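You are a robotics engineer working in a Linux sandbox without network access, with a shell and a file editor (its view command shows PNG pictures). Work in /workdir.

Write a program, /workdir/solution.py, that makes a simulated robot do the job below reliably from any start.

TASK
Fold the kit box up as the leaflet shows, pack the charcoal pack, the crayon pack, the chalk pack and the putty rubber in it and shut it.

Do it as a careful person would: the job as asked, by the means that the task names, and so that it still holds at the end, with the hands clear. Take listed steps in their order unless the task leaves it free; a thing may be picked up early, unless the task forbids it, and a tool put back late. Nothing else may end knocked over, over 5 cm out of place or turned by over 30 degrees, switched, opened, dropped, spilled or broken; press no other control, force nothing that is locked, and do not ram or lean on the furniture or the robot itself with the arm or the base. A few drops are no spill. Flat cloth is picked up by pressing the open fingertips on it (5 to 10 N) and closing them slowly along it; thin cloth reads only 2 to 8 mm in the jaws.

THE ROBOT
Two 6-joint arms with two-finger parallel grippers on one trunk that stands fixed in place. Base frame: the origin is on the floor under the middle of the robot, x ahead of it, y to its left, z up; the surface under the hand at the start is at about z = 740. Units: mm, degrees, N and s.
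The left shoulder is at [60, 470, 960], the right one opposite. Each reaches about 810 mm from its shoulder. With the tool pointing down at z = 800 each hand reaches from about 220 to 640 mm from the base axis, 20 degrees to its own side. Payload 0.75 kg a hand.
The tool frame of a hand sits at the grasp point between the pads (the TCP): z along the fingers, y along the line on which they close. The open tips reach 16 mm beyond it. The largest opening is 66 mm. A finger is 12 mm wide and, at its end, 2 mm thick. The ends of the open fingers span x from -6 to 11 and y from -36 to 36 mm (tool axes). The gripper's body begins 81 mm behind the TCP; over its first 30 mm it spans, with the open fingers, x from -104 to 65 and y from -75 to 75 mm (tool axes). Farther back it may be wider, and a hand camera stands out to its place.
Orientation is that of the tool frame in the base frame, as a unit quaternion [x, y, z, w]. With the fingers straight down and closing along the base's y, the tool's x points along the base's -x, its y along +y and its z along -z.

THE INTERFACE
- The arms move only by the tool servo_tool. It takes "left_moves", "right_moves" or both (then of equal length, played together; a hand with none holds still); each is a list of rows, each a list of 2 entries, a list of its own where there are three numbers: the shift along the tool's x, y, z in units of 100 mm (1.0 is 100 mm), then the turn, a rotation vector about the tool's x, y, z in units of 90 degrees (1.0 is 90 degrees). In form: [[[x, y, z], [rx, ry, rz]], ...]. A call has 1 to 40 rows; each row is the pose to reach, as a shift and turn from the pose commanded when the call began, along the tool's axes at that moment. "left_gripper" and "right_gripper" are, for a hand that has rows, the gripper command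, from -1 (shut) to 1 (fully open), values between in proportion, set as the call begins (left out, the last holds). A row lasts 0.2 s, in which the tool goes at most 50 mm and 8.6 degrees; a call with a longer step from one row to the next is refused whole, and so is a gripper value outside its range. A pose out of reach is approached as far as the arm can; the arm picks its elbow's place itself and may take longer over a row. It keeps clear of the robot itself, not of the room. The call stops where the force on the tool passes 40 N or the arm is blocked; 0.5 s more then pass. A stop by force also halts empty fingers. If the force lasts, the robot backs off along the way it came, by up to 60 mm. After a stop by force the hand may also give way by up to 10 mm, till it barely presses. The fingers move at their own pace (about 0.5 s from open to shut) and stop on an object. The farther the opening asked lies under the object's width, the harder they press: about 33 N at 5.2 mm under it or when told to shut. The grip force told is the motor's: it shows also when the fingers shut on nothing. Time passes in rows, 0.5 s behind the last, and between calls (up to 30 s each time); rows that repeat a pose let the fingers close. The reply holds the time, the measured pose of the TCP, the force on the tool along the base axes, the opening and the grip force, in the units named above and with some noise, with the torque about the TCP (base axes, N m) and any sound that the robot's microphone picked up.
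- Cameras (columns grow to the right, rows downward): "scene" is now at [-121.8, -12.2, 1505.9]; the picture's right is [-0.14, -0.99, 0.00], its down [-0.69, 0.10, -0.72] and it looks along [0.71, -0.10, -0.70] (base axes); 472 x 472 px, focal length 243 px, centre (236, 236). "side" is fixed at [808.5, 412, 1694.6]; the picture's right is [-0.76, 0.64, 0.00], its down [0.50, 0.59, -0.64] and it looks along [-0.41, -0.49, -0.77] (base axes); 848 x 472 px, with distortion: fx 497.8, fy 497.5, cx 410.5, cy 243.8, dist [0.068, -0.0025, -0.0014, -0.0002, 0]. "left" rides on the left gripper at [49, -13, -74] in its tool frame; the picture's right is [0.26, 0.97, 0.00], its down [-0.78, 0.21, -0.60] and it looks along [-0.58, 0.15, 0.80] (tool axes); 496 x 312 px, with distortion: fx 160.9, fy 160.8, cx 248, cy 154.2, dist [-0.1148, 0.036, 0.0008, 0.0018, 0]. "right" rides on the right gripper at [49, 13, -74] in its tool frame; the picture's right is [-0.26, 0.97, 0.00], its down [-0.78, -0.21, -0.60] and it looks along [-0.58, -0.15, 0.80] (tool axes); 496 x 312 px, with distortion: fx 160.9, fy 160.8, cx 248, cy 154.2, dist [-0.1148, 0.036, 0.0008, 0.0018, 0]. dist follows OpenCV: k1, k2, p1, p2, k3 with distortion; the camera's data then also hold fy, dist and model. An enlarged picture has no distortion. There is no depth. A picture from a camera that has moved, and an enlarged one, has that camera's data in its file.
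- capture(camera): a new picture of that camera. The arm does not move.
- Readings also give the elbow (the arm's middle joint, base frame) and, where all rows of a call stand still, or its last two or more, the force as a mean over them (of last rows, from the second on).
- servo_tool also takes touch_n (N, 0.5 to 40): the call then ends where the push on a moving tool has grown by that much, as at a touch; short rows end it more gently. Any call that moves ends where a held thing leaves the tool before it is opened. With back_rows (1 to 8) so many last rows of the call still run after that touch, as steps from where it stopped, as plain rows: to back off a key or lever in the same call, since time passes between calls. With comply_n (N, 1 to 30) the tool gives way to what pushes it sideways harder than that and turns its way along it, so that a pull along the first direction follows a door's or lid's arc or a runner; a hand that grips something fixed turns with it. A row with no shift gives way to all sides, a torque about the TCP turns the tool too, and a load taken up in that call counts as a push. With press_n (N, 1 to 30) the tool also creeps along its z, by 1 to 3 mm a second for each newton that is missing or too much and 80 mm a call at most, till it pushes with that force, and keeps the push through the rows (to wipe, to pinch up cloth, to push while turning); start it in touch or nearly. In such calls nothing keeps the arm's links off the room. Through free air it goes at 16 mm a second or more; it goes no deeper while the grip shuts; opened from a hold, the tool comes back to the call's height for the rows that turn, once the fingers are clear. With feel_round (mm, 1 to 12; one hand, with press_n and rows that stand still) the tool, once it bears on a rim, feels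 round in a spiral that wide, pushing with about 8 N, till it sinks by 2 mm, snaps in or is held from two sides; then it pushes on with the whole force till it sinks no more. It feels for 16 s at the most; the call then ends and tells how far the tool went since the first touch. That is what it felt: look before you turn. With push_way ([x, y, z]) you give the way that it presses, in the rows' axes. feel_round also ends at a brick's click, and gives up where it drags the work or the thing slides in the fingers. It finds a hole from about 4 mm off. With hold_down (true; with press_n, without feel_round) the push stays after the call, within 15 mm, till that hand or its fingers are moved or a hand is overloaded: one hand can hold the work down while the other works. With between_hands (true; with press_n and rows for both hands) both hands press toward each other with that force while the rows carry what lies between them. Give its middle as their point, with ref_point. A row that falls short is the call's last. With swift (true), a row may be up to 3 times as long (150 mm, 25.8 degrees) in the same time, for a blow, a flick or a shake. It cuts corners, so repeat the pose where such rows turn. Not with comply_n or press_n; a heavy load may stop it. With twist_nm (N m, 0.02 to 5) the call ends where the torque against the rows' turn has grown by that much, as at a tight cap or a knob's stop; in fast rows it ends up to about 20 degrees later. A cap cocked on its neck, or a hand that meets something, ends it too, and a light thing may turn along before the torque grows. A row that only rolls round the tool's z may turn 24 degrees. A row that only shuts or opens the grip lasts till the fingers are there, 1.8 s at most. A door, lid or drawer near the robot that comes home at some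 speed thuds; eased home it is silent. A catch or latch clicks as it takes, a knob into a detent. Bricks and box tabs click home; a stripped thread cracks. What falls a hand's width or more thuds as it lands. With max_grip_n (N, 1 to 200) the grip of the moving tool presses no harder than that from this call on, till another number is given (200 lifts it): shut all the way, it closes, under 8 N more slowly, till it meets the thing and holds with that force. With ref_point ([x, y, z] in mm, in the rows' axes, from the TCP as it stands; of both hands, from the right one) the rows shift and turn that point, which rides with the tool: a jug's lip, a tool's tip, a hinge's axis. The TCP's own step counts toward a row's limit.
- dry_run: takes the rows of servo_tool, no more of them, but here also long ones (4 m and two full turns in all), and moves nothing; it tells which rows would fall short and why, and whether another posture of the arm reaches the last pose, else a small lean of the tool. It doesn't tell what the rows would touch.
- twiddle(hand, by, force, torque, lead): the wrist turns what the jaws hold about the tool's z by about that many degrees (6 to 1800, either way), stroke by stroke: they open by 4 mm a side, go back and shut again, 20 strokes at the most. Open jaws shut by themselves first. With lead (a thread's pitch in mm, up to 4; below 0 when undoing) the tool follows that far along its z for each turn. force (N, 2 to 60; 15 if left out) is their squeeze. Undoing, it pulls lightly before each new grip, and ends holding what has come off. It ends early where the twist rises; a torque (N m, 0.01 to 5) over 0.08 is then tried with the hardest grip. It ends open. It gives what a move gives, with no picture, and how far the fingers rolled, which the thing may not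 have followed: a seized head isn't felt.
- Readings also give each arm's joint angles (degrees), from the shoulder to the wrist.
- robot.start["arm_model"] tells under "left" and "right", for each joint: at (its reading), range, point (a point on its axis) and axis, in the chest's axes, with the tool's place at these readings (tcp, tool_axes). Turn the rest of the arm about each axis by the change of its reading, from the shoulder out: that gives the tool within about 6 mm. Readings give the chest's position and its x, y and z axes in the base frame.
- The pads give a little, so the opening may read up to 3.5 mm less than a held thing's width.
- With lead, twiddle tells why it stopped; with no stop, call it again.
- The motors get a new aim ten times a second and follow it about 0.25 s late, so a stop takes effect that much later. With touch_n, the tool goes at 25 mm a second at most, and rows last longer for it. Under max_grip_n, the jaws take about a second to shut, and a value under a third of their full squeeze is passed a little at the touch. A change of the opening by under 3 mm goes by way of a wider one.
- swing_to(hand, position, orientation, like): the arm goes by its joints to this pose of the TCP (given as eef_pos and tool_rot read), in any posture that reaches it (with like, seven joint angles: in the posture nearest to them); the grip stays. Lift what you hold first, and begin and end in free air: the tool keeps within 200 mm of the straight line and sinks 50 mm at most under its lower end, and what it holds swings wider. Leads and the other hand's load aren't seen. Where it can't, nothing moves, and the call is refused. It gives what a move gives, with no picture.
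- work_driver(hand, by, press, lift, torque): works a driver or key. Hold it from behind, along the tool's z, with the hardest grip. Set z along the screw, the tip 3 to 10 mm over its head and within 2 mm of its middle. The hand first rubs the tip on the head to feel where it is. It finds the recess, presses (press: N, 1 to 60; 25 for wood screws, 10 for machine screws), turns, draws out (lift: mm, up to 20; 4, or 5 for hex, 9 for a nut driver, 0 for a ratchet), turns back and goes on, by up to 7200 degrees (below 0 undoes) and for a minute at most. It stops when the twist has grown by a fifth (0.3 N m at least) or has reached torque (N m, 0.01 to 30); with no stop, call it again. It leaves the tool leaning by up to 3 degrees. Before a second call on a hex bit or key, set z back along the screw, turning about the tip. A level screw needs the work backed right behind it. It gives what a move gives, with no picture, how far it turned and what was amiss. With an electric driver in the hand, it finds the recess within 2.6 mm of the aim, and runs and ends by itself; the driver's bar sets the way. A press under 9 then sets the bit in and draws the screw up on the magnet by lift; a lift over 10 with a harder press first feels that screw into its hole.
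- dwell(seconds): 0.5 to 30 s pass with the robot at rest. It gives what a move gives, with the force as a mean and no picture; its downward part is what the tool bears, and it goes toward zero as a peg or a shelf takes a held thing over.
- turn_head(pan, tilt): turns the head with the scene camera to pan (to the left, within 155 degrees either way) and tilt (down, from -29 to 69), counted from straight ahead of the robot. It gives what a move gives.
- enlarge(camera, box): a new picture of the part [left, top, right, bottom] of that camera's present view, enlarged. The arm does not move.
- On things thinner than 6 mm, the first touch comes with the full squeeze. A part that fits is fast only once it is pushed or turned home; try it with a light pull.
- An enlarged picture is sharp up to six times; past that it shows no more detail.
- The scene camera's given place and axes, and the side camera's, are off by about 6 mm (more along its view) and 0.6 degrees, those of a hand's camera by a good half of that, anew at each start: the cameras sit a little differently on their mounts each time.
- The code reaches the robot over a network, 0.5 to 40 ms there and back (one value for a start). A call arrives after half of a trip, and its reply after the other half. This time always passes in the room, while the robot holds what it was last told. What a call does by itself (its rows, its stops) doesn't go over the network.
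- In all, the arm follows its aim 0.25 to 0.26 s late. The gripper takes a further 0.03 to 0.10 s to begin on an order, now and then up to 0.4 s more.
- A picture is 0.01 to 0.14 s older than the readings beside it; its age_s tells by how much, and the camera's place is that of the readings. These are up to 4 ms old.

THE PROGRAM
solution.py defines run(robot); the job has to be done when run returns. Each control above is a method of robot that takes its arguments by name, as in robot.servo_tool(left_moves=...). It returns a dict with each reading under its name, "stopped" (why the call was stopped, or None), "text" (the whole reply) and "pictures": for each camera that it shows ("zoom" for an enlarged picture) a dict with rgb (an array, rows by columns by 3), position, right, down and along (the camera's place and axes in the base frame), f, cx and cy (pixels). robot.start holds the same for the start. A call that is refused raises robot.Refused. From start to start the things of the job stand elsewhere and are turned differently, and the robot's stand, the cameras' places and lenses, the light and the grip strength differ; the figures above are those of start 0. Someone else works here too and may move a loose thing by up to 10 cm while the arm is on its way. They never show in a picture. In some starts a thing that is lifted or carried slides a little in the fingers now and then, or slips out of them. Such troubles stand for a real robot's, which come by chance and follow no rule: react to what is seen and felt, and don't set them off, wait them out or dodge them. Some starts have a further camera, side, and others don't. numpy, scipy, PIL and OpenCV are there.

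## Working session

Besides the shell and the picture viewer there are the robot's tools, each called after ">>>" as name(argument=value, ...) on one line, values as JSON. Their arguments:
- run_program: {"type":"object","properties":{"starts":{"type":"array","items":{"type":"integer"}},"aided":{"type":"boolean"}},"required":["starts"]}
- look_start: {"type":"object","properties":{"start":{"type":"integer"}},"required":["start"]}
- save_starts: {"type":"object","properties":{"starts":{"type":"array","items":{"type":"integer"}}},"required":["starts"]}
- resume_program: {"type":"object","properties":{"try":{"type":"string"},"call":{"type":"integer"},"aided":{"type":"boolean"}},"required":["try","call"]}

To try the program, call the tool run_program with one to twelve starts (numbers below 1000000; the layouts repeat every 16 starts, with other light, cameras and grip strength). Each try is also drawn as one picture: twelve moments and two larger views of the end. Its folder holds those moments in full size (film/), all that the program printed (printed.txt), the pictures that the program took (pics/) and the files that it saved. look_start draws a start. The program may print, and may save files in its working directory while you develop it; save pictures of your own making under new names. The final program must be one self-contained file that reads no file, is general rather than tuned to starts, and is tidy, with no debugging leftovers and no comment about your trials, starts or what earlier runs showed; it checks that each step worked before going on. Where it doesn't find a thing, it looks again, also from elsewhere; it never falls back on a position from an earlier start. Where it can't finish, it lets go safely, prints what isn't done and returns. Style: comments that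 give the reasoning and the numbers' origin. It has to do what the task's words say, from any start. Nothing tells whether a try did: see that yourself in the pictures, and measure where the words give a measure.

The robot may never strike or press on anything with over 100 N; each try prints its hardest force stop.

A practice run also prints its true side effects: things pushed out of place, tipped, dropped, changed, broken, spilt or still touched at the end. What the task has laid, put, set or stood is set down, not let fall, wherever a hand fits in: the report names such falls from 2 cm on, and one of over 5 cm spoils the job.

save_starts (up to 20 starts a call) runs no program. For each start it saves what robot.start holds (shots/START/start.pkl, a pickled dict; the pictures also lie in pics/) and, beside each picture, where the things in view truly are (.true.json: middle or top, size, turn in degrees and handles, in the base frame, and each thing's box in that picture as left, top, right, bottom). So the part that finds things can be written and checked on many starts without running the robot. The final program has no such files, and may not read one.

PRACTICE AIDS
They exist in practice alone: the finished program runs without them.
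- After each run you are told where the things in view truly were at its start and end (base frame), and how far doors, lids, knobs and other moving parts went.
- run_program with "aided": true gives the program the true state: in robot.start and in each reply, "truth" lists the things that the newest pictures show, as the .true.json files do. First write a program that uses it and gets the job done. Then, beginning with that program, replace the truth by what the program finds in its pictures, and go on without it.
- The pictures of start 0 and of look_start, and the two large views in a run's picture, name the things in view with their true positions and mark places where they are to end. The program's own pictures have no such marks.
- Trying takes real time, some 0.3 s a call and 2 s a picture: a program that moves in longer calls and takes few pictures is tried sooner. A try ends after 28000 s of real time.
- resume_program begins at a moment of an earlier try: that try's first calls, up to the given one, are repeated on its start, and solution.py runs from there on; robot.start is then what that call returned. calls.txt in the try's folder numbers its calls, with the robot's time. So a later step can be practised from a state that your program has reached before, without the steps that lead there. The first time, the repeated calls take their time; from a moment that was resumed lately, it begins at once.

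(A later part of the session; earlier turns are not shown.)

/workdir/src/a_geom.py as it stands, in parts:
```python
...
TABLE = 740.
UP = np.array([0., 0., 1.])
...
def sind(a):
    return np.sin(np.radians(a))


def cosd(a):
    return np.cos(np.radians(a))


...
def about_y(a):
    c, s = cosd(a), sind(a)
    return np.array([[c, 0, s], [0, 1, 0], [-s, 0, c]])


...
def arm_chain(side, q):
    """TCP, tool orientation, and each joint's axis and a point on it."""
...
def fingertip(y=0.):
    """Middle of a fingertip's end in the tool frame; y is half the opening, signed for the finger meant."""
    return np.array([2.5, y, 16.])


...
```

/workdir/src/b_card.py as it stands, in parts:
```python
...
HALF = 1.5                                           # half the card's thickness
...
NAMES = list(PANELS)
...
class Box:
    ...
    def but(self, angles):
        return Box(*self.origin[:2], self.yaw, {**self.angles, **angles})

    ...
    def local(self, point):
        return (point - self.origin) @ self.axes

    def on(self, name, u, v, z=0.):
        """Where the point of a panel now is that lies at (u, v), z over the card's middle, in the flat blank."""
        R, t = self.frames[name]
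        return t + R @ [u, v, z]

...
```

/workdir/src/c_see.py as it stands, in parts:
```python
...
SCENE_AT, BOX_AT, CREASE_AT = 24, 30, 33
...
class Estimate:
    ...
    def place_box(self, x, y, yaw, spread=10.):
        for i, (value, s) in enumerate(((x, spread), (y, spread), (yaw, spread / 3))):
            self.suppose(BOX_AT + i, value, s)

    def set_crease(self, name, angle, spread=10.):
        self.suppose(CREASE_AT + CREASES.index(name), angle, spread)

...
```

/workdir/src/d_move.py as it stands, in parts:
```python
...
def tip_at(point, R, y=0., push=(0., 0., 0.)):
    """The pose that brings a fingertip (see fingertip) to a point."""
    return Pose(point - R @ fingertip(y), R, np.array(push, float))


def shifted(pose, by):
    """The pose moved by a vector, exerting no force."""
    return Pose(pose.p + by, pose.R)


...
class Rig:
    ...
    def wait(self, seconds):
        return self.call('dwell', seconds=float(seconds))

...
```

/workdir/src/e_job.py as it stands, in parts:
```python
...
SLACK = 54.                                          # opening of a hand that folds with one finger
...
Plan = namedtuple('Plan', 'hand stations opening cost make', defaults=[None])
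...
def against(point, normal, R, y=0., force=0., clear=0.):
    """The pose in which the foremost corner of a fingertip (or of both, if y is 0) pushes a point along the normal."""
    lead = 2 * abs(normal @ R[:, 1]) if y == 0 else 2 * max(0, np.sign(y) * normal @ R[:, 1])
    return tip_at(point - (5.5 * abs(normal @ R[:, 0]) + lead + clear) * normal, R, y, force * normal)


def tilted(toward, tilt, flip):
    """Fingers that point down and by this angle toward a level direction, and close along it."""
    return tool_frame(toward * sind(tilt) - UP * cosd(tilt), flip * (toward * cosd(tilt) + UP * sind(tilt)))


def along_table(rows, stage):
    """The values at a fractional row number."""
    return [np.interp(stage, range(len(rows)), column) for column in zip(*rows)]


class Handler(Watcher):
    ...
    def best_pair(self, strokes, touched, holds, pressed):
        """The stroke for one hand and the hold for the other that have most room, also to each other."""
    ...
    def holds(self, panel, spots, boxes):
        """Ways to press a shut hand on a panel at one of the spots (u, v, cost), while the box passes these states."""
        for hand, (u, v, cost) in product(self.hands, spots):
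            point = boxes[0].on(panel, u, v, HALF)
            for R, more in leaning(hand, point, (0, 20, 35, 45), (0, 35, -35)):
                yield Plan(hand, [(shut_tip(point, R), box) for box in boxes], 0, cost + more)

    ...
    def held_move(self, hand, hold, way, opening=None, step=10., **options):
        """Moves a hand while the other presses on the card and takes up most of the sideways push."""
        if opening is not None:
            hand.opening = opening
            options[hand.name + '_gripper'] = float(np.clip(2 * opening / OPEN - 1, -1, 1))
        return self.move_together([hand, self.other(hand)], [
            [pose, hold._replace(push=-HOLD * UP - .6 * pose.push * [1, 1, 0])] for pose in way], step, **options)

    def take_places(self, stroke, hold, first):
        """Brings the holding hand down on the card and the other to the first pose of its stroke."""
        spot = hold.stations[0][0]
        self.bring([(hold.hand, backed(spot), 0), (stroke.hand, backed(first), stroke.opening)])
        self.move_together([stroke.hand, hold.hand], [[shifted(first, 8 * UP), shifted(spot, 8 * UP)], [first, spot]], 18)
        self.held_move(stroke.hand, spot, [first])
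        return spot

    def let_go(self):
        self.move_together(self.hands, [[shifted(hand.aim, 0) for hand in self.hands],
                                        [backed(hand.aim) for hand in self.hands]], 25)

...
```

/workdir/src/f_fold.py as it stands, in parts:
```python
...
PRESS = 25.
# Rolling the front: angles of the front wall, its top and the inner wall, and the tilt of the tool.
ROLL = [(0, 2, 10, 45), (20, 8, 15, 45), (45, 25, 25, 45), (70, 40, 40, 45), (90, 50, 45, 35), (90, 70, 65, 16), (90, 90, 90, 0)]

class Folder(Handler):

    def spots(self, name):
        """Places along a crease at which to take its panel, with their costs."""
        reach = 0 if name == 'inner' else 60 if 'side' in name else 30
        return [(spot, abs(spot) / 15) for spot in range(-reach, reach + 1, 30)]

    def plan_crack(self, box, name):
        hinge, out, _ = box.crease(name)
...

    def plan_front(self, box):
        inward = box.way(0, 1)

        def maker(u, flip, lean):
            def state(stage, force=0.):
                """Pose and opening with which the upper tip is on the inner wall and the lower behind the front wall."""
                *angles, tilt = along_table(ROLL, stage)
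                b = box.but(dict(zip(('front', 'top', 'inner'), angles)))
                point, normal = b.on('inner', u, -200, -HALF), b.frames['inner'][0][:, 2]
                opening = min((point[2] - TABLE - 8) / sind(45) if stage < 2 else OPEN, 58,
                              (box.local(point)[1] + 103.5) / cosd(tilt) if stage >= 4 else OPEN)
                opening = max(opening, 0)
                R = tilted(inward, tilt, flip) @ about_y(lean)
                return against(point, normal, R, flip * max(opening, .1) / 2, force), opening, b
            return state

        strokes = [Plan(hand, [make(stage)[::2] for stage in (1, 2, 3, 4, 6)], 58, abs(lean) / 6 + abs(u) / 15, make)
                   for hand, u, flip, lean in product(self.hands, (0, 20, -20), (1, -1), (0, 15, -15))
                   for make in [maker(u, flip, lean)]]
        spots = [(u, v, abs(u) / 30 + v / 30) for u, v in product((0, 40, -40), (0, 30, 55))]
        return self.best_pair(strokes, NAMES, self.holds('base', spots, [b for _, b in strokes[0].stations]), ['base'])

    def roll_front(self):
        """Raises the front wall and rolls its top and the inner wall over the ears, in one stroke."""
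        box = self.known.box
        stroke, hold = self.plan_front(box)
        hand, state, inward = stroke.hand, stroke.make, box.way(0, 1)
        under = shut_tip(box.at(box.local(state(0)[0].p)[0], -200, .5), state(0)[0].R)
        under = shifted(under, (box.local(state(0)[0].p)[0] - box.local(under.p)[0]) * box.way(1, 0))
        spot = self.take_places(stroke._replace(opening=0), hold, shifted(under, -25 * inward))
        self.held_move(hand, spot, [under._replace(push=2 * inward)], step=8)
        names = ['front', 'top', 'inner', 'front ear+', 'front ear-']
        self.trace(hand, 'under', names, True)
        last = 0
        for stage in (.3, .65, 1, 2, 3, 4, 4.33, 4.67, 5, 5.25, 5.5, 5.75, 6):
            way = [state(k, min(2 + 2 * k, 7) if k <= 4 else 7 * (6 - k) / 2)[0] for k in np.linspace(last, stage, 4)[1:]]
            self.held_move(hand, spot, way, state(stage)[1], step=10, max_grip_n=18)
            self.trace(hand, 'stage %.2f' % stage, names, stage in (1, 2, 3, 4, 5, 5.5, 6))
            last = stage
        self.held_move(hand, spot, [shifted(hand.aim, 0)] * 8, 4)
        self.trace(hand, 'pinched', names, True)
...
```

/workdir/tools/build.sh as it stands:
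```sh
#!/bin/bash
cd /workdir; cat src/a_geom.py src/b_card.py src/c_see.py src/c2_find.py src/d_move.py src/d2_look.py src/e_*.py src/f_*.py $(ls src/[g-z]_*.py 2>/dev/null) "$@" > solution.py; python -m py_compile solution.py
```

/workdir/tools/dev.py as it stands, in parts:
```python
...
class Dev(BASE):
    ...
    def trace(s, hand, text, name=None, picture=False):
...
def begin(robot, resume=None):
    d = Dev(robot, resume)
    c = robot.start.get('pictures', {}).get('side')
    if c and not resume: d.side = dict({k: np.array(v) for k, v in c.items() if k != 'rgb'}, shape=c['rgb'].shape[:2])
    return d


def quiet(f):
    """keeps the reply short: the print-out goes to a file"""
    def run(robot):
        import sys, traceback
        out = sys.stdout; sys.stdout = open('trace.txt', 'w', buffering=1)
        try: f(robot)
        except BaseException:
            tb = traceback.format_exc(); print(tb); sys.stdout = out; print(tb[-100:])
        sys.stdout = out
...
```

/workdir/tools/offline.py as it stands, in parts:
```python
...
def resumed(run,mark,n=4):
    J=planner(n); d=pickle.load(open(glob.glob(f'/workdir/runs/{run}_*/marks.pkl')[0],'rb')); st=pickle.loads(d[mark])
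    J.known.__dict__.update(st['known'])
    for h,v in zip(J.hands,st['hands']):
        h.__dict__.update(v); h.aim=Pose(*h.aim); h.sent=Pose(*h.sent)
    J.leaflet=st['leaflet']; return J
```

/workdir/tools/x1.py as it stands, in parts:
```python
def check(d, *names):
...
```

```bash
cd /workdir; cat src/c_see.py src/c2_find.py src/d2_look.py
```

```text
# ---------------------------------------------------------------------------------------------------- seeing
# One vector holds all that is estimated from pictures.  For each arm: six joint zeros, then shift and turn of its
# camera on the gripper.  Then shift and turn of the scene camera, x, y and yaw of the box, and its crease angles.
ARM_AT = {'left': 0, 'right': 12}
SCENE_AT, BOX_AT, CREASE_AT = 24, 30, 33
# Spreads to begin with, from the errors that the interface names; the wrist's zeros are the least sure.
SPREAD = np.r_[[1.2, 1.2, 1.2, 3, 2, 3, 4, 4, 4, .2, .2, .2] * 2, [5] * 3, [.5] * 3, 10, 10, 3, [.3] * len(CREASES)]
FLEX = np.array([0, 0, .4, 0, 0, 0])                 # what the links bend, as a share of the joints' sag
CARD_OVER_TABLE = .39                                # the card's warmth less the blue table's, in any light


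def true_joints(side, q, zero):
    return q + zero + FLEX * joint_load(side, q)[0]


def sample(image, uv):
    grid = np.float32(np.clip(uv, -9, 9999).reshape(len(uv), -1, 2))
    return cv2.remap(image, grid[..., 0], grid[..., 1], cv2.INTER_LINEAR).reshape(uv.shape[:-1] + image.shape[2:])


class View:
    """A picture, freed of distortion, with its camera as the robot tells it."""

    def __init__(self, camera, picture, joints, spheres):
        self.camera, self.joints, self.spheres = camera, joints, spheres
        self.rgb, self.f = picture['rgb'], picture['f']
        self.centre = np.array([picture['cx'], picture['cy']]) - .5
        if 'dist' in picture:
            lens = np.array([[self.f, 0, self.centre[0]], [0, picture['fy'], self.centre[1]], [0, 0, 1]])
            border = np.array([60, 30])              # straightening a wide lens spreads the picture
            self.centre = self.centre + border
            plain = np.array([[self.f, 0, self.centre[0]], [0, self.f, self.centre[1]], [0, 0, 1]])
            size = tuple(int(n) for n in np.array(self.rgb.shape[1::-1]) + 2 * border)
            maps = cv2.initUndistortRectifyMap(lens, np.array(picture['dist'], float), None, plain, size, cv2.CV_32FC1)
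            self.rgb = cv2.remap(self.rgb, *maps, cv2.INTER_LINEAR)
        self.size = np.array(self.rgb.shape[1::-1])
        left, _, right = np.linalg.svd(np.column_stack([picture['right'], picture['down'], picture['along']]))
        self.told = np.array(picture['position'], float), left @ right
        smooth = cv2.GaussianBlur(np.float32(self.rgb), (0, 0), .6)
        red, green, blue = cv2.split(smooth)
        self.warmth = (red - blue) / (red + blue + 16)
        self.green = (2 * green - red - blue) / (2 * green + red + blue + 32)
        self.light = np.log(smooth.mean(2) + 8)
        # The colour cast differs between cameras, so the card's warmth is taken from the table's middle in the picture.
        spots = np.array(list(product(range(230, 570, 8), range(-400, 400, 8), [TABLE])))
        warm = sample(self.warmth, self.pixels(self.told, spots))
        self.card = np.percentile(warm[warm > .13], 60) if np.sum(warm > .13) > 30 else .27

    def pose(self, state):
        """The camera's true place and axes according to a state."""
        eye, axes = self.told
        if self.camera == 'scene':
            return eye + state[SCENE_AT:SCENE_AT + 3], turn(state[SCENE_AT + 3:SCENE_AT + 6]) @ axes
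        arm, side = state[ARM_AT[self.camera]:][:12], 1 if self.camera == 'left' else -1
        p0, R0 = arm_chain(side, self.joints)[:2]
        p, R = arm_chain(side, true_joints(side, self.joints, arm[:6]))[:2]
        return p + R @ ((eye - p0) @ R0 + arm[6:9]), R @ turn(arm[9:]) @ R0.T @ axes

    def moved(self, joints, spheres):
        """This hand camera's view as it would be from other joint readings, for planning (the picture is the old one)."""
        side, view = 1 if self.camera == 'left' else -1, copy(self)
        (p0, R0), (p, R) = arm_chain(side, self.joints)[:2], arm_chain(side, joints)[:2]
        view.joints, view.spheres = joints, spheres
        view.told = p + R @ R0.T @ (self.told[0] - p0), R @ R0.T @ self.told[1]
        return view

    def unknowns(self):
        return range(SCENE_AT, BOX_AT) if self.camera == 'scene' else range(ARM_AT[self.camera], ARM_AT[self.camera] + 12)

    def pixels(self, pose, points):
        seen = (points - pose[0]) @ pose[1]
        return self.centre + self.f * seen[..., :2] / np.maximum(seen[..., 2:], 1e-3)

    def rays(self, pose, pixels):
        """Rays through pixels, scaled to a depth of 1 mm."""
        return np.c_[(pixels - self.centre) / self.f, np.ones(len(pixels))] @ pose[1].T

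    def hidden(self, pose, points):
        """Which points the arms may hide."""
        centres, radii = self.spheres[0] - pose[0], self.spheres[1]
        apart = np.linalg.norm(centres, axis=1)
        sight = points - pose[0]
        far = np.linalg.norm(sight, axis=1)[:, None]
        along = sight @ centres.T / far
        return np.any((apart > 1.3 * radii) & (along > 0) & (along < far) & (apart ** 2 - along ** 2 < radii ** 2), 1)


def box_of(state):
    return Box(*state[BOX_AT:CREASE_AT], dict(zip(CREASES, state[CREASE_AT:])))


class Outline:
    """The box's edge points that a view should show, each with the line of pixels across it."""

    def __init__(self, view, pose, box):
        points, outward, normal = box.edges()
        depth = (points - pose[0]) @ pose[1][:, 2]
        middle = view.pixels(pose, points)
        along = view.pixels(pose, points + np.cross(normal, outward)) - middle
        across = np.c_[along[:, 1], -along[:, 0]] / np.maximum(np.linalg.norm(along, axis=1), 1e-6)[:, None]
        across *= np.sign(np.sum(across * (view.pixels(pose, points + outward) - middle), 1) + 1e-9)[:, None]
        # Of the card's two faces, the one that lies farther out in the picture makes the outline.
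        thick = np.sum(across * (view.pixels(pose, points + HALF * normal) - middle), 1)
        face = np.where(thick > 0, HALF, -HALF)
        pixel = middle + np.abs(thick)[:, None] * across
        keep = np.nonzero((depth > 25) & np.all((pixel > 3) & (pixel < view.size - 4), 1)
                          & ~view.hidden(pose, points))[0]
        step = np.clip(5 * view.f / depth[keep], 3, 8)[:, None] * across[keep]
        own, near, far = (box.first_hit(pose[0], view.rays(pose, p)) - depth[keep]
                          for p in (middle[keep] - .3 * step, pixel[keep] + .4 * step, pixel[keep] + step))
        free = (own > -12) & (np.minimum(near, far) > 12) & (np.isinf(near) == np.isinf(far))
        self.index = i = keep[free]
        self.on_table = np.isinf(far[free])
        self.face, self.pixel, self.across, self.found = face[i], pixel[i], across[i], pixel[i]
        self.cut = np.where(np.sum(outward[i] * (pose[0] - points[i]), 1) > 0, 2 * np.abs(thick[i]), 0)

    def evidence(self, view, offsets):
        """How much the picture looks like the edge at each of these half-pixel offsets across it."""
        steps = np.arange(offsets[0] - 4, offsets[-1] + 4.1, .5)
        line = self.pixel[:, None] + steps[None, :, None] * self.across[:, None]
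        warmth, light = sample(view.warmth, line), sample(view.light, line)
        k = np.arange(len(offsets)) + 8

        def mean(profile, first, last):
            total = np.c_[np.zeros(len(profile)), np.cumsum(profile, 1)]
            return (total[:, k + last + 1] - total[:, k + first]) / (last - first + 1)

        # Card inside and blue table outside; the robot is neither, but grey.
        inside, outside = mean(warmth, -8, -3) - view.card, mean(warmth, 3, 8) - view.card
        fits = (inside > -.14) & (outside < -.8 * CARD_OVER_TABLE) & (mean(light, 3, 8) > np.log(24))
        against_table = np.where(fits, (mean(warmth, -3, -1) - mean(warmth, 1, 3)) / CARD_OVER_TABLE, 0)
        return np.where(self.on_table[:, None], against_table, 0)

    def match(self, view, reach):
        """Looks for each edge point within reach pixels, and keeps those that are found."""
        self.wanted = self.index
        if not len(self.index):
            return
        offsets = np.arange(-reach, reach + .1, .5)
        score = self.evidence(view, offsets)
        best = np.argmax(score * (1 - .4 * (offsets / reach) ** 2), 1)
        rows, j = np.arange(len(best)), np.clip(best, 1, len(offsets) - 2)
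        a, b, c = score[rows, j - 1], score[rows, j], score[rows, j + 1]
        shift = offsets[j] + .5 * np.clip(.5 * (a - c) / np.minimum(a - 2 * b + c, -1e-6), -1, 1)
        good = (j == best) & (b > .12)
        self.found = self.pixel + shift[:, None] * self.across
        self.keep(good)

    def keep(self, which):
        self.index, self.face, self.across, self.found = (
            values[which] for values in (self.index, self.face, self.across, self.found))


def equations(view, outline, state, scale):
    """Normal equations for the state from one view, and the misses in pixels.  Misses beyond scale count little."""
    pose, box = view.pose(state), box_of(state)
    points, _, normal = box.edges()
    points = points[outline.index] + outline.face[:, None] * normal[outline.index]
    miss = np.sum(outline.across * (view.pixels(pose, points) - outline.found), 1)
    seen = (points - pose[0]) @ pose[1]
    # Change of the miss per mm that the point moves.
    slope = (np.c_[outline.across, -np.sum(outline.across * seen[:, :2], 1) / seen[:, 2]]
             * (view.f / seen[:, 2:])) @ pose[1].T
    by_camera = -np.c_[slope, np.radians(np.cross(points - pose[0], slope))]
    J = np.zeros((len(miss), len(state)))
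    for i in view.unknowns():
        moved = view.pose(state + .01 * (np.arange(len(state)) == i))
        J[:, i] = by_camera @ np.r_[moved[0] - pose[0], turn_of(moved[1] @ pose[1].T)] / .01
    J[:, BOX_AT:CREASE_AT] = np.c_[slope[:, :2], np.radians(np.cross(points - box.origin, slope)[:, 2])]
    for i, name in enumerate(CREASES):
        point, out, up = box.crease(name)
        J[:, CREASE_AT + i] = (np.radians(np.cross(points - point, slope) @ np.cross(out, up))
                               * MOVED_BY[EDGE_PANEL[outline.index], i])
    weight = 1 / (1 + (miss / scale) ** 2) ** 2 / (1.5 * scale) ** 2
    # Each picture has a small pose error of its own (play in the joints), which no number of edge points averages out.
    own = np.array([.3] * 3 + [.02] * 3 if view.camera == 'scene' else [.7] * 3 + [.15] * 3)
    shared = J.T @ (weight[:, None] * by_camera)
    takes = shared @ np.linalg.inv(by_camera.T @ (weight[:, None] * by_camera) + np.diag(own ** -2))
    return (J.T @ (weight[:, None] * J) - takes @ shared.T,
            J.T @ (weight * miss) - takes @ (by_camera.T @ (weight * miss)), miss)


class Estimate:
    """The state with its covariance; each look at the box corrects both (an iterated Kalman update)."""

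    def __init__(self):
        self.state, self.cov = np.zeros(len(SPREAD)), np.diag(SPREAD ** 2)
        self.built = None, None

    @property
    def box(self):
        if not np.array_equal(self.built[0], self.state):
            self.built = self.state.copy(), box_of(self.state)
        return self.built[1]

    def suppose(self, index, value, spread):
        """Forgets what was known of one unknown."""
        self.cov[index], self.cov[:, index] = 0, 0
        self.state[index], self.cov[index, index] = value, spread ** 2

    def place_box(self, x, y, yaw, spread=10.):
        for i, (value, s) in enumerate(((x, spread), (y, spread), (yaw, spread / 3))):
            self.suppose(BOX_AT + i, value, s)

    def set_crease(self, name, angle, spread=10.):
        self.suppose(CREASE_AT + CREASES.index(name), angle, spread)

    def promise(self, view):
        """The information that a view is expected to give.  Edges before card show less well than before the table."""
        outline = Outline(view, view.pose(self.state), self.box)
        outline.keep(outline.on_table | (outline.index % 4 == 0))
        return equations(view, outline, self.state, 1.5)[0]

    def fit(self, views, reaches):
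        """State and covariance that fit the views, and for each view the edge points wanted and those that fit."""
        state, known = self.state.copy(), np.linalg.inv(self.cov)
        for reach in reaches:
            outlines = [Outline(view, view.pose(state), box_of(state)) for view in views]
            for view, outline in zip(views, outlines):
                outline.match(view, reach)
            for scale in (max(reach / 2.5, 1), max(reach / 5, .8)):
                parts = [equations(view, outline, state, scale) for view, outline in zip(views, outlines)]
                information = known + sum(part[0] for part in parts)
                state -= np.linalg.solve(information, known @ (state - self.state) + sum(part[1] for part in parts))
        return state, np.linalg.inv(information), [
            (outline.wanted, outline.index[np.abs(part[2]) < 1.8]) for outline, part in zip(outlines, parts)]


# ---------------------------------------------------------------------------------------------------- finding
CELL = 4.                                            # mm per cell of the table's map
MAP_X, MAP_Y = np.arange(60, 900, CELL), np.arange(-800, 800, CELL)


def table_map(view, pose):
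    """Warmth (less the card's), greenness and lightness of the picture, laid on the table's plane."""
    spots = np.dstack([*np.meshgrid(MAP_X, MAP_Y, indexing='ij'), np.full((len(MAP_X), len(MAP_Y)), TABLE)])
    pixels = view.pixels(pose, spots)
    return sample(view.warmth, pixels) - view.card, sample(view.green, pixels), sample(view.light, pixels)


def find_box(view, pose, box, yaws):
    """Position and yaw at which the box's shadow, as cast from the camera, best covers the card in the picture."""
    warmth, green, light = table_map(view, pose)
    table = warmth < -.8 * CARD_OVER_TABLE
    card = (np.abs(warmth) < .1) & (np.abs(green - .01) < .06) & (light > np.median(light[table]) - .5)
    half = int(430 / CELL)
    votes = cv2.copyMakeBorder(np.float32(card) - np.float32(table), *[half] * 4, cv2.BORDER_CONSTANT)
    best = -np.inf, None
    for yaw in yaws:
        shape, trial = np.zeros((2 * half + 1,) * 2, np.uint8), Box(*box.origin[:2], yaw, box.angles)
        for name, (_, _, _, outline) in PANELS.items():
            rays = np.array([trial.on(name, *corner) for corner in outline]) - pose[0]
            corners = (pose[0] + rays * (TABLE - pose[0][2]) / rays[:, 2:] - trial.origin)[:, 1::-1] / CELL + half
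            cv2.fillPoly(shape, [np.int32(np.round(corners * 16))], 1, shift=4)
        # Card counts inside the shape, table in a band round it.
        score = cv2.matchTemplate(votes, np.float32(2. * shape - cv2.dilate(shape, np.ones((15, 15)))), cv2.TM_CCORR)
        i, j = np.unravel_index(np.argmax(score), score.shape)
        best = max(best, (score[i, j] / shape.sum(), (MAP_X[i], MAP_Y[j], yaw)), key=lambda found: found[0])
    return best


def find_leaflet(view, pose):
    """Middle of the leaflet's foot and the way into it: the near border of the pale patch behind the work."""
    warmth, green, light = table_map(view, pose)
    table = warmth < -.8 * CARD_OVER_TABLE
    pale = (warmth > -.27) & (warmth < -.08) & (np.abs(green) < .05) & (light > np.median(light[table]))
    pale &= (MAP_X > 480)[:, None] & (np.abs(MAP_Y) < 480)
    pale = cv2.morphologyEx(np.uint8(pale), cv2.MORPH_OPEN, np.ones((4, 4)))
    pale = cv2.morphologyEx(pale, cv2.MORPH_CLOSE, np.ones((9, 9)))
    near = np.where(pale.any(0), MAP_X[pale.argmax(0)], np.inf)
    columns = np.nonzero(near < 780)[0]
    best = np.zeros(0, int)
    for a, b in product(columns[::4], repeat=2):
        if 80 < MAP_Y[b] - MAP_Y[a] < 420 and abs(near[b] - near[a]) < .5 * (MAP_Y[b] - MAP_Y[a]):
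            off = near[columns] - near[a] - (near[b] - near[a]) * (columns - a) / (b - a)
            if np.sum(np.abs(off) < 7) > len(best) and np.mean(off < -15) < .1:
                best = columns[np.abs(off) < 7]
    if len(best) < 150 / CELL:
        return None
    slope, x = np.polyfit(MAP_Y[best], near[best], 1)
    y = np.mean(np.percentile(MAP_Y[best], [3, 97]))
    return np.array([x + slope * y, y, TABLE]), unit([1, -slope, 0])


# ---------------------------------------------------------------------------------------------------- looking
class Watcher(Rig):
    """Keeps the estimate of the box and of the arms' calibration up to date."""

    def __init__(self, robot):
        super().__init__(robot)
        self.dice = np.random.default_rng(0)
        self.last_view = {hand.name: self.view_of(hand.name, robot.start['pictures'][hand.name]) for hand in self.hands}

    def view_of(self, camera, picture):
        spheres = [np.concatenate(part) for part in zip(*(hand.spheres() for hand in self.hands))]
        return View(camera, picture, None if camera == 'scene' else self.hands[camera == 'right'].read, spheres)

    def picture(self, camera):
        self.last_view[camera] = self.view_of(camera, self.call('capture', camera=camera)['pictures'][camera])
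        return self.last_view[camera]

    def close_up(self, points):
        """An enlarged scene picture of the part that holds these points."""
        whole = self.last_view['scene']
        pixels = whole.pixels(whole.pose(self.known.state), points)
        half = min(np.ptp(pixels, axis=0).max() / 2 + 6, whole.size.min() / 2)
        middle = np.clip((pixels.min(0) + pixels.max(0)) / 2, half, whole.size - half)
        reply = self.call('enlarge', camera='scene', box=[int(n) for n in np.r_[middle - half, middle + half]])
        return self.view_of('scene', reply['pictures']['zoom'])

    def viewpoints(self, hand, targets, count):
        """Poses, drawn at random, from which the hand's camera looks at one of the targets."""
        view = self.last_view[hand.name]
        p, R = arm_chain(hand.side, view.joints)[:2]
        eye, axes = (view.told[0] - p) @ R, R.T @ view.told[1]
        poses = []
        for _ in range(40 * count):
            R = turn(np.r_[self.dice.normal(0, 17, 2), 0]) @ about_z(self.dice.uniform(0, 360)) @ about_y(170)
            # The fingers fill the picture's lower middle, so the target is put above them.
            sight = axes @ unit([self.dice.uniform(-.3, .3), -.15, 1]) * self.dice.uniform(190, 290)
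            pose = Pose(targets[self.dice.integers(len(targets))] - R @ (eye + sight), R)
            if pose.p[2] > TABLE + 85 and hand.margin(pose) > 6 and self.clearance(hand, pose) > 45:
                poses.append(pose)
                if len(poses) == count:
                    break
        return poses

    def survey(self, hand, targets, count):
        """Takes hand camera pictures from where they tell most about what is not known yet."""
        information, views = np.linalg.inv(self.known.cov), []
        options = []
        for pose in self.viewpoints(hand, targets, 14 + 4 * count):
            joints = arm_joints(hand.side, pose.p, pose.R)[0]
            view = self.last_view[hand.name].moved(joints - hand.zero, [np.concatenate(part) for part in zip(
                hand.spheres(pose), self.other(hand).spheres())])
            options.append((pose, joints, self.known.promise(view)))
        while options and len(views) < count:
            worth = [np.linalg.slogdet(information + gain)[1] - np.abs(joints - hand.joints).max() / 150
                     for _, joints, gain in options]
            pose, _, gain = options.pop(int(np.argmax(worth)))
            information = information + gain
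            self.travel(hand, pose, height=85)
            views.append(self.picture(hand.name))
        return views

    def update(self, views, reaches):
        """Corrects the estimate by the views, if most of the outline against the table is where the fit puts it."""
        state, cov, outlines = self.known.fit(views, reaches)
        wanted, fitting = (sum(len(pair[i]) for pair in outlines) for i in (0, 1))
        if fitting < max(30, .35 * wanted):
            return False
        self.known.state, self.known.cov = state, cov
        return True

    def overview(self):
        """Finds the box anywhere on the table, with the arms out of the way."""
        for hand in self.hands:
            self.park(hand)
        for tilt in (55, 45, 65):
            self.call('turn_head', pan=0, tilt=tilt)
            view = self.picture('scene')
            pose, box = view.pose(self.known.state), self.known.box
            yaws = box.yaw + np.arange(-48, 49, 3) if self.box_found else np.arange(-180, 180, 3)
            cover, place = find_box(view, pose, box, yaws)
            if cover > .6:
                self.known.place_box(*place)
                self.box_found = True
                self.leaflet = self.leaflet or find_leaflet(view, pose)
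                return view
        raise Trouble('the box is not to be seen')

    def calibrate(self):
        """The flat blank is a known pattern: views of it give the joints' zeros and the cameras' places."""
        self.overview()
        box = self.known.box
        views = [self.close_up(box.edges()[0])]
        for hand in self.hands:
            views += self.survey(hand, [box.at(u, v) for u in (-70, 70) for v in (-120, 0, 150, 300)], 6)
            self.park(hand)
        if not self.update(views, (40, 30, 20, 12, 8, 5, 3)):
            raise Trouble('the pictures do not fit the blank')
```

```bash
cd /workdir; ls runs | tail -5; ls runs/051_start4 runs/051_start4/pics | tail -40; tail -30 runs/051_start4/trace.txt | cut -c1-220; tail -8 runs/051_start4/calls.txt | cut -c1-300
```

```text
047_start4
048_start4
049_start4
050_start4
051_start4
look0220.pkl
marks.pkl
pics
printed.txt
solution.py
trace.txt

runs/051_start4/pics:
217_right.json
217_right.png
228_zoom.json
228_zoom.png
231_zoom.json
231_zoom.png
232_left.json
232_left.png
233_right.json
233_right.png
244_zoom.json
244_zoom.png
247_zoom.json
247_zoom.png
248_left.json
248_left.png
249_right.json
249_right.png
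256_zoom.json
256_zoom.png
258_zoom.json
258_zoom.png
260_zoom.json
260_zoom.png
262_zoom.json
262_zoom.png
265_zoom.json
265_zoom.png
266_left.json
266_left.png
267_right.json
267_right.png
== MARK 188 t=374 real=27 front ear+
[198] r held 143 by -1.2 N: err [-1.6 -1.4 -1.7] F [1.8 0.5 0.1] w 0.0 g 17.5 back ear+=142.9 side+=78.8 box [428.0, 101.0, 741.0] -178.0 0
[203] update True box [426.  102.1] -178.1 true [428.0, 101.0] -178.0 tilt 0 | side+ 79/78 | side- 75/75 | front ear+ 87/86 | front ear- 86/85 | back ear+ 83/84 | back ear- 84/84
== MARK 203 t=399 real=52 back ear+
[209] l closed: err [-5.  -2.4 -0. ] F [ 6.6 -9.8 22.5] w 53.5 g 8.9 inner=0.2 box [428.0, 100.0, 742.0] -179.0 0
[211] l begun: err [-5.2 -3.4  0. ] F [  8.1 -11.8  23.2] w 53.0 g 12.8 inner=4.9 box [428.0, 100.0, 741.0] -179.0 0
[213] l half: err [-5.3 -4.8 -0.3] F [  7.2 -14.7  23.5] w 53.0 g 13.2 inner=10.7 box [428.0, 99.0, 741.0] -179.0 0
[215] l tilted: err [-5.6 -5.  -0.9] F [  8.1 -13.5  24.5] w 52.4 g 13.0 inner=20.5 box [428.0, 97.0, 742.0] -179.0 0
[220] update True box [428.5  94.6] -178.9 true [430.0, 93.0] -179.0 tilt 0 | side+ 79/78 | front ear+ 85/86 | front ear- 86/85 | back ear+ 84/84 | inner 5/5
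== MARK 220 t=420 real=78 inner
STOP 225 stopped in row 4 (left hand): the force on the tool passed its limit at 40 N (the readings are from after the stop); the commanded pose is now the measured one
Traceback (most recent call last):
  File "solution.py", line 1377, in run
    try: f(robot)
         ~^^^^^^^
  File "solution.py", line 1413, in run
    crack(d, 'inner'); d.roll_front(); check(d, 'front', 'top', 'inner')
                       ~~~~~~~~~~~~^^
  File "solution.py", line 1237, in roll_front
    self.held_move(hand, spot, [under._replace(push=2 * inward)], step=8)
    ~~~~~~~~~~~~~~^^^^^^^^^^^^^^^^^^^^^^^^^^^^^^^^^^^^^^^^^^^^^^^^^^^^^^^
  File "solution.py", line 1005, in held_move
    return self.move_together([hand, self.other(hand)], [
           ~~~~~~~~~~~~~~~~~~^^^^^^^^^^^^^^^^^^^^^^^^^^^^
  File "solution.py", line 701, in move_together
    raise Trouble(reply['stopped'] or 'a pose was not reached')
<run_path>.Trouble: stopped in row 4 (left hand): the force on the tool passed its limit at 40 N (the readings are from after the stop); the commanded pose is now the measured one

218 419.8 s enlarge
219 419.8 s capture
220 419.8 s capture
221 424.9 s servo_tool
222 428.2 s servo_tool
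223 429.9 s servo_tool
224 431.0 s servo_tool
225 432.4 s servo_tool
```

```bash
cd /workdir; ls runs/051_start4 runs/051_start4/film; cat runs/051_start4/printed.txt | tail -30 | cut -c1-400
```

```text
runs/051_start4:
calls.txt
film
film.png
log.pkl
look0188.pkl
look0203.pkl
look0220.pkl
marks.pkl
pics
printed.txt
solution.py
trace.txt

runs/051_start4/film:
00_347s.png
01_347s.png
02_366s.png
03_366s.png
04_387s.png
05_387s.png
06_408s.png
07_408s.png
08_430s.png
09_430s.png
10_432s.png
11_432s.png
ts limit at 40 N (the readings are from after the stop); the commanded pose is now the measured one
```

View /workdir/runs/051_start4/film.png

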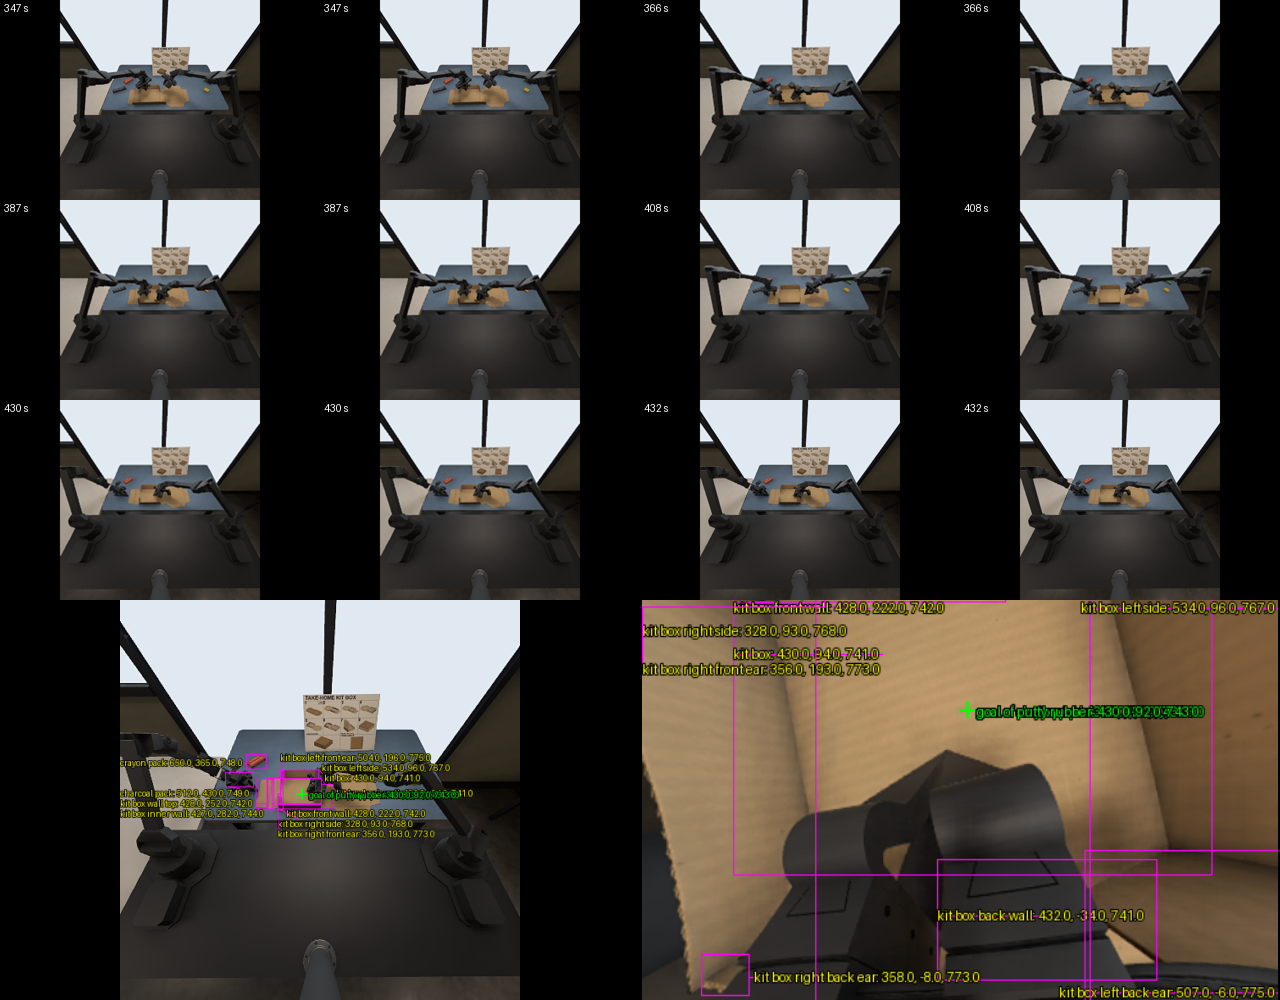

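```bash
cd /workdir; cat tools/offline.py tools/load.py; cat > /tmp/a.py <<'E'
exec(open('tools/load.py').read())
import pickle
log=pickle.load(open('runs/051_start4/log.pkl','rb'))
np.set_printoptions(precision=1,suppress=True,linewidth=200)
for n,side,read,sent,F,M,push in log[-10:]:
    p,R=arm_chain(side,read)[:2]
    print(n,side,'read',p,'sent',sent[0],'F',F,'M',M,'push',push,'z',R[:,2].round(2)*100, 'q', read)
E
python /tmp/a.py
```

```text
exec(open('/workdir/tools/load.py').read())
class Fake:
    class Refused(Exception): pass
    def __init__(s,n): s.start=pickle.load(open(f'/workdir/shots/{n}/start.pkl','rb'))
def planner(n=4,leaflet=True):
    J=(Job if 'Job' in globals() else Folder)(Fake(n)); J.box_found=True
    if leaflet:
        T=truth_of(n); L=[t for k,t in T.items() if 'leaflet' in k or 'sheet' in k or 'instr' in k]
        J.leaf=L
    return J
def put(J,x,y,yaw,angles):
    J.known.place_box(x,y,yaw)
    for k in CREASES: J.known.set_crease(k,angles.get(k,0))
    return J.known.box
def resumed(run,mark,n=4):
    J=planner(n); d=pickle.load(open(glob.glob(f'/workdir/runs/{run}_*/marks.pkl')[0],'rb')); st=pickle.loads(d[mark])
    J.known.__dict__.update(st['known'])
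    for h,v in zip(J.hands,st['hands']):
        h.__dict__.update(v); h.aim=Pose(*h.aim); h.sent=Pose(*h.sent)
    J.leaflet=st['leaflet']; return J
import glob
SRC=''.join(open(f).read() for f in [f'/workdir/src/{n}.py' for n in 'a_geom b_card c_see c2_find d_move d2_look'.split()]+sorted(glob.glob('/workdir/src/[e-z]_*.py')))
exec(SRC)
import pickle, json, time
np.set_printoptions(precision=1,suppress=True,linewidth=200)
def truth_of(n):
    T={}
    for f in glob.glob(f'/workdir/shots/{n}/pics/*.true.json'):
        for t in json.load(open(f))['things']: T[t['name']]=t
    return T
210 1 read [431.1 280.9 759.9] sent [420.7 273.7 749.7] F [-8.5 11.5 23.2] M [-0.68, -0.07, 0.03] push [  0.3 -10.  -25. ] z [   3.    8. -100.] q [ 29.3  33.2 103.8  -6.9  44.   29.6]
210 -1 read [365.  -47.8 846.3] sent [367.7 -43.7 867.3] F [ 4.3  3.6 -4.5] M [0.01, -0.09, -0.11] push [0. 0. 0.] z [ -9.  63. -77.] q [42.5 30.7 98.  54.5 40.4 -4.2]
212 1 read [432.4 276.2 764.7] sent [422.3 266.4 754.7] F [-7.7 14.4 23.5] M [-0.67, -0.14, -0.05] push [  0.3 -10.  -25. ] z [  3.  25. -97.] q [ 33.5  36.1  98.1 -15.9  53.5  39.2]
212 -1 read [365.  -47.9 846.6] sent [367.7 -43.7 867.3] F [ 2.6  3.9 -3.9] M [0.05, -0.08, -0.13] push [0. 0. 0.] z [ -9.  63. -77.] q [42.5 30.6 98.  54.4 40.4 -4.2]
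214 1 read [434.  267.4 769.7] sent [423.4 256.4 759.6] F [-8.5 13.2 24.5] M [-0.58, -0.05, -0.08] push [  0.3 -10.  -25. ] z [  4.  46. -89.] q [ 38.7  41.7  89.5 -24.4  67.   47.4]
214 -1 read [364.9 -47.6 847.7] sent [367.7 -43.7 867.3] F [ 3.3  2.5 -3.3] M [0.05, -0.1, -0.08] push [0. 0. 0.] z [ -9.  63. -77.] q [42.5 30.5 98.  54.3 40.5 -3.9]
216 1 read [439.7 267.7 780. ] sent [442.3 262.7 801.4] F [ 7.8 -6.4 -4.8] M [-0.08, -0.02, -0.02] push [0. 0. 0.] z [  5.  44. -90.] q [ 38.1  40.4  89.2 -24.1  67.1  44.9]
216 -1 read [364.9 -47.6 848. ] sent [367.7 -43.7 867.3] F [ 2.2  3.2 -3.6] M [0.02, -0.06, -0.08] push [0. 0. 0.] z [ -9.  63. -77.] q [42.5 30.5 98.  54.5 40.5 -4.2]
217 1 read [438.7 264.5 862.9] sent [439.  256.3 886.3] F [ 0.6  0.6 -5.4] M [-0.15, -0.21, -0.09] push [0. 0. 0.] z [  4.  45. -89.] q [ 38.6  32.1  86.1 -22.7  78.4  41.1]
217 -1 read [365.1 -47.7 848.2] sent [367.7 -43.7 867.3] F [ 2.4  3.1 -2.8] M [0.03, -0.04, -0.07] push [0. 0. 0.] z [ -9.  63. -77.] q [42.4 30.5 98.  54.5 40.6 -4.1]
```

```bash
cd /workdir; cp src/f_fold.py old/f_fold_051.py; python - <<'E'
s=open('src/f_fold.py').read()
a=s.index('# Rolling the front'); b=s.index('class Folder')
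s=s[:a]+'''# The front is lifted and then rolled through these angles of the front wall, its top and the inner wall.  They are
# near those that three equally stiff creases take under a push on the inner wall.  The rows of ROLL also give how
# far from its crease the inner wall is touched, and the tilt of the tool.
FRONT = 'front', 'top', 'inner'
LIFT = [(0, 1, 4), (8, 6, 9), (25, 14, 14), (45, 28, 26), (50, 42, 38)]
ROLL = [(20, 15, 13, 22, 45), (50, 28, 25, 24, 45), (70, 36, 32, 28, 45), (85, 45, 42, 32, 35), (90, 55, 52, 36, 25),
        (90, 70, 68, 38, 10), (90, 90, 90, 40, 0)]


'''+s[b:]
a=s.index('    def plan_front')
s=s[:a]+'''    def plan_front(self, box):
        inward = box.way(0, 1)
        pad = UP * sind(41) - inward * cosd(41)                          # up along the lower finger's pad

        def maker(u, flip, lean):
            def lift(stage, along=0., across=0.):
                """Pose with the inner wall's edge on the lower finger's pad, and the box as it is then."""
                b = box.but(dict(zip(FRONT, along_table(LIFT, stage))))
                edge, (_, to_crease, normal) = b.on('inner', u, -213, -HALF), b.frames['inner'][0].T
                tip = edge + 14 * to_crease if to_crease[2] < -pad[2] else edge - min(14, (edge[2] - TABLE - 1) / pad[2]) * pad
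                return tip_at(tip + 5.5 * abs(sind(lean)) * pad, tilted(inward, 45, flip) @ about_y(lean), -flip * SLACK / 2,
                              along * to_crease + across * normal), b

            def roll(stage, force=0.):
                """Pose, box and opening with the upper tip on the inner wall and the lower behind the front wall."""
                *angles, far, tilt = along_table(ROLL, stage)
                b = box.but(dict(zip(FRONT, angles)))
                point, normal = b.on('inner', u, -161.4 - far, -HALF), b.frames['inner'][0][:, 2]
                opening = 42 if stage <= 2 else (point - b.on('front', u, -140, -HALF)) @ inward / cosd(tilt) + 1
                opening = max(opening, 42) if stage < 3 else opening
                return against(point, normal, tilted(inward, tilt, flip) @ about_y(lean), flip * opening / 2, force), b, opening
            return lift, roll

        strokes = [Plan(hand, [(shifted(lift(0)[0], -12 * inward), box), lift(4)] + [roll(stage)[:2] for stage in (1, 3, 4, 6)],
                        SLACK, abs(lean) / 6 + abs(u) / 15, (lift, roll))
                   for hand, u, flip, lean in product(self.hands, (0, 20, -20), (1, -1), (0, 15, -15))
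                   for lift, roll in [maker(u, flip, lean)]]
        spots = [(u, v, abs(u) / 30 + v / 30) for u, v in product((0, 40, -40), (0, 30, 55))]
        return self.best_pair(strokes, NAMES, self.holds('base', spots, [b for _, b in strokes[0].stations]), ['base'])

    def roll_front(self):
        """Raises the front wall, and rolls its top and the inner wall over the ears till the tabs are home."""
        box = self.known.box
        stroke, hold = self.plan_front(box)
        hand, (lift, roll), inward = stroke.hand, stroke.make, box.way(0, 1)
        spot = self.take_places(stroke, hold, stroke.stations[0][0])
        names = ['front', 'top', 'inner', 'front ear+', 'front ear-', 'side+', 'side-']
        self.held_move(hand, spot, [lift(0, 4)[0]], step=5)
        self.trace(hand, 'at edge', names, True)
        self.held_move(hand, spot, [lift(k, 4 * (k < 2), 1 + 1.5 * k)[0] for k in np.linspace(0, 2, 9)])
        self.trace(hand, 'lift 2', names, True)
        self.held_move(hand, spot, [lift(k, 0, 1 + 1.5 * k)[0] for k in np.r_[2:4:.25, [4] * 15]])
        self.trace(hand, 'lift 4', names, True)
        before = shifted(roll(0)[0], -20 * inward)
        self.held_move(hand, spot, [lift(3)[0], lift(2.2)[0], shifted(lift(2.2)[0], -70 * inward), shifted(before, -35 * inward)], step=20)
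        self.held_move(hand, spot, [before], roll(0)[2], step=15)
        self.trace(hand, 'before', names, True)
        last = 0
        for stage in (1, 2, 2.5, 3, 3.5, 4, 4.33, 4.67, 5, 5.25, 5.5, 5.75, 6):
            way = [roll(k, np.interp(k, (0, 2, 3, 4), (0, 8, 8, 0)))[0] for k in np.linspace(last, stage, 4)]
            self.held_move(hand, spot, way[bool(last):], roll(stage)[2], step=10, max_grip_n=25)
            self.trace(hand, 'stage %.2f (%.0f)' % (stage, roll(stage)[2]), names, stage in (1, 2, 3, 4, 5, 5.5, 6))
            last = stage
        self.held_move(hand, spot, [shifted(hand.aim, 0)] * 8, 4)
        self.trace(hand, 'pinched', names, True)
        self.wait(4)
        self.held_move(hand, spot, [hand.aim] * 3, 24, max_grip_n=200)
        self.trace(hand, 'opened', names, True)
        self.let_go()
        for name in FRONT:
            self.known.set_crease(name, 90, 5)
        self.known.place_box(*self.known.state[BOX_AT:CREASE_AT], 5)
        return hand
'''
open('src/f_fold.py','w').write(s)
s=open('tools/x1.py').read()
s=s[:s.index('@quiet')]+'''@quiet
def run(robot):
    d = begin(robot, ('051', 220)) if robot.start['t'] else begin(robot)
    d.roll_front(); check(d, 'front', 'top', 'inner')
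'''
open('tools/x1.py','w').write(s)
E
cat > /tmp/a.py <<'E'
exec(open('tools/offline.py').read())
J=resumed('051',220); box=J.known.box
t=time.time(); st,ho=J.plan_front(box); print(time.time()-t, st.hand.name, st.cost, ho.cost, box.local(ho.stations[0][0].p))
lift,roll=st.make
for k in np.arange(0,4.1,.5):
    p,b=lift(k); print(k, box.local(p.p+p.R@fingertip(27)), box.local(p.p+p.R@fingertip(-27)))
for k in np.arange(0,6.1,.5):
    p,b,o=roll(k); print(k, round(o), box.local(p.p+p.R@fingertip(o/2)), box.local(p.p+p.R@fingertip(-o/2)))
E
export OMP_NUM_THREADS=1 OPENBLAS_NUM_THREADS=1; python /tmp/a.py; tools/build.sh tools/dev.py tools/x1.py
```

```text
1.1370737552642822 left 0.0 3.3333333333333335 [ 0.1 41.2 17.8]
0.0 [   0.  -208.8    1. ] [   0.  -170.6   39.2]
0.5 [  -0.  -201.1    7.9] [  -0.  -162.9   46.1]
1.0 [  -0.  -198.2   20.1] [  -0.  -160.    58.3]
1.5 [  -0.  -189.5   41. ] [  -0.  -151.3   79.2]
2.0 [  -0.  -178.7   57.3] [  -0.  -140.6   95.5]
2.5 [  -0.  -159.4   73.7] [  -0.  -121.2  111.9]
3.0 [  -0.  -136.6   82.9] [ -0.  -98.5 121.1]
3.5 [   0.  -124.    82.2] [  0.  -85.9 120.4]
4.0 [   0.  -112.4   78.7] [  0.  -74.2 116.9]
0.0 42 [  -0.  -204.     7.9] [  -0.  -174.3   37.6]
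0.5 42 [   0.  -187.3   29.4] [   0.  -157.6   59.1]
1.0 42 [  -0.  -163.8   43.1] [  -0.  -134.1   72.8]
1.5 42 [  -0. -146.   48.] [   0.  -116.3   77.7]
2.0 42 [   0.  -127.7   48.1] [  0.  -98.   77.8]
2.5 42 [   0.  -115.4   46.4] [  0.  -83.2  73.4]
3.0 45 [  -0.  -107.2   39.7] [ -0.  -70.3  65.5]
3.5 47 [   0.  -105.5   34.4] [  0.  -64.8  58. ]
4.0 47 [  -0.  -103.9   29.4] [ -0.  -61.1  49.4]
4.5 42 [  -0.  -104.    26.4] [ -0.  -63.5  39.1]
5.0 36 [  -0.  -104.    23.4] [ -0.  -68.6  29.7]
5.5 25 [  -0.  -104.    17.8] [ -0.  -79.4  19.9]
6.0 11 [   0.  -104.    14.6] [  0.  -93.2  14.6]
```

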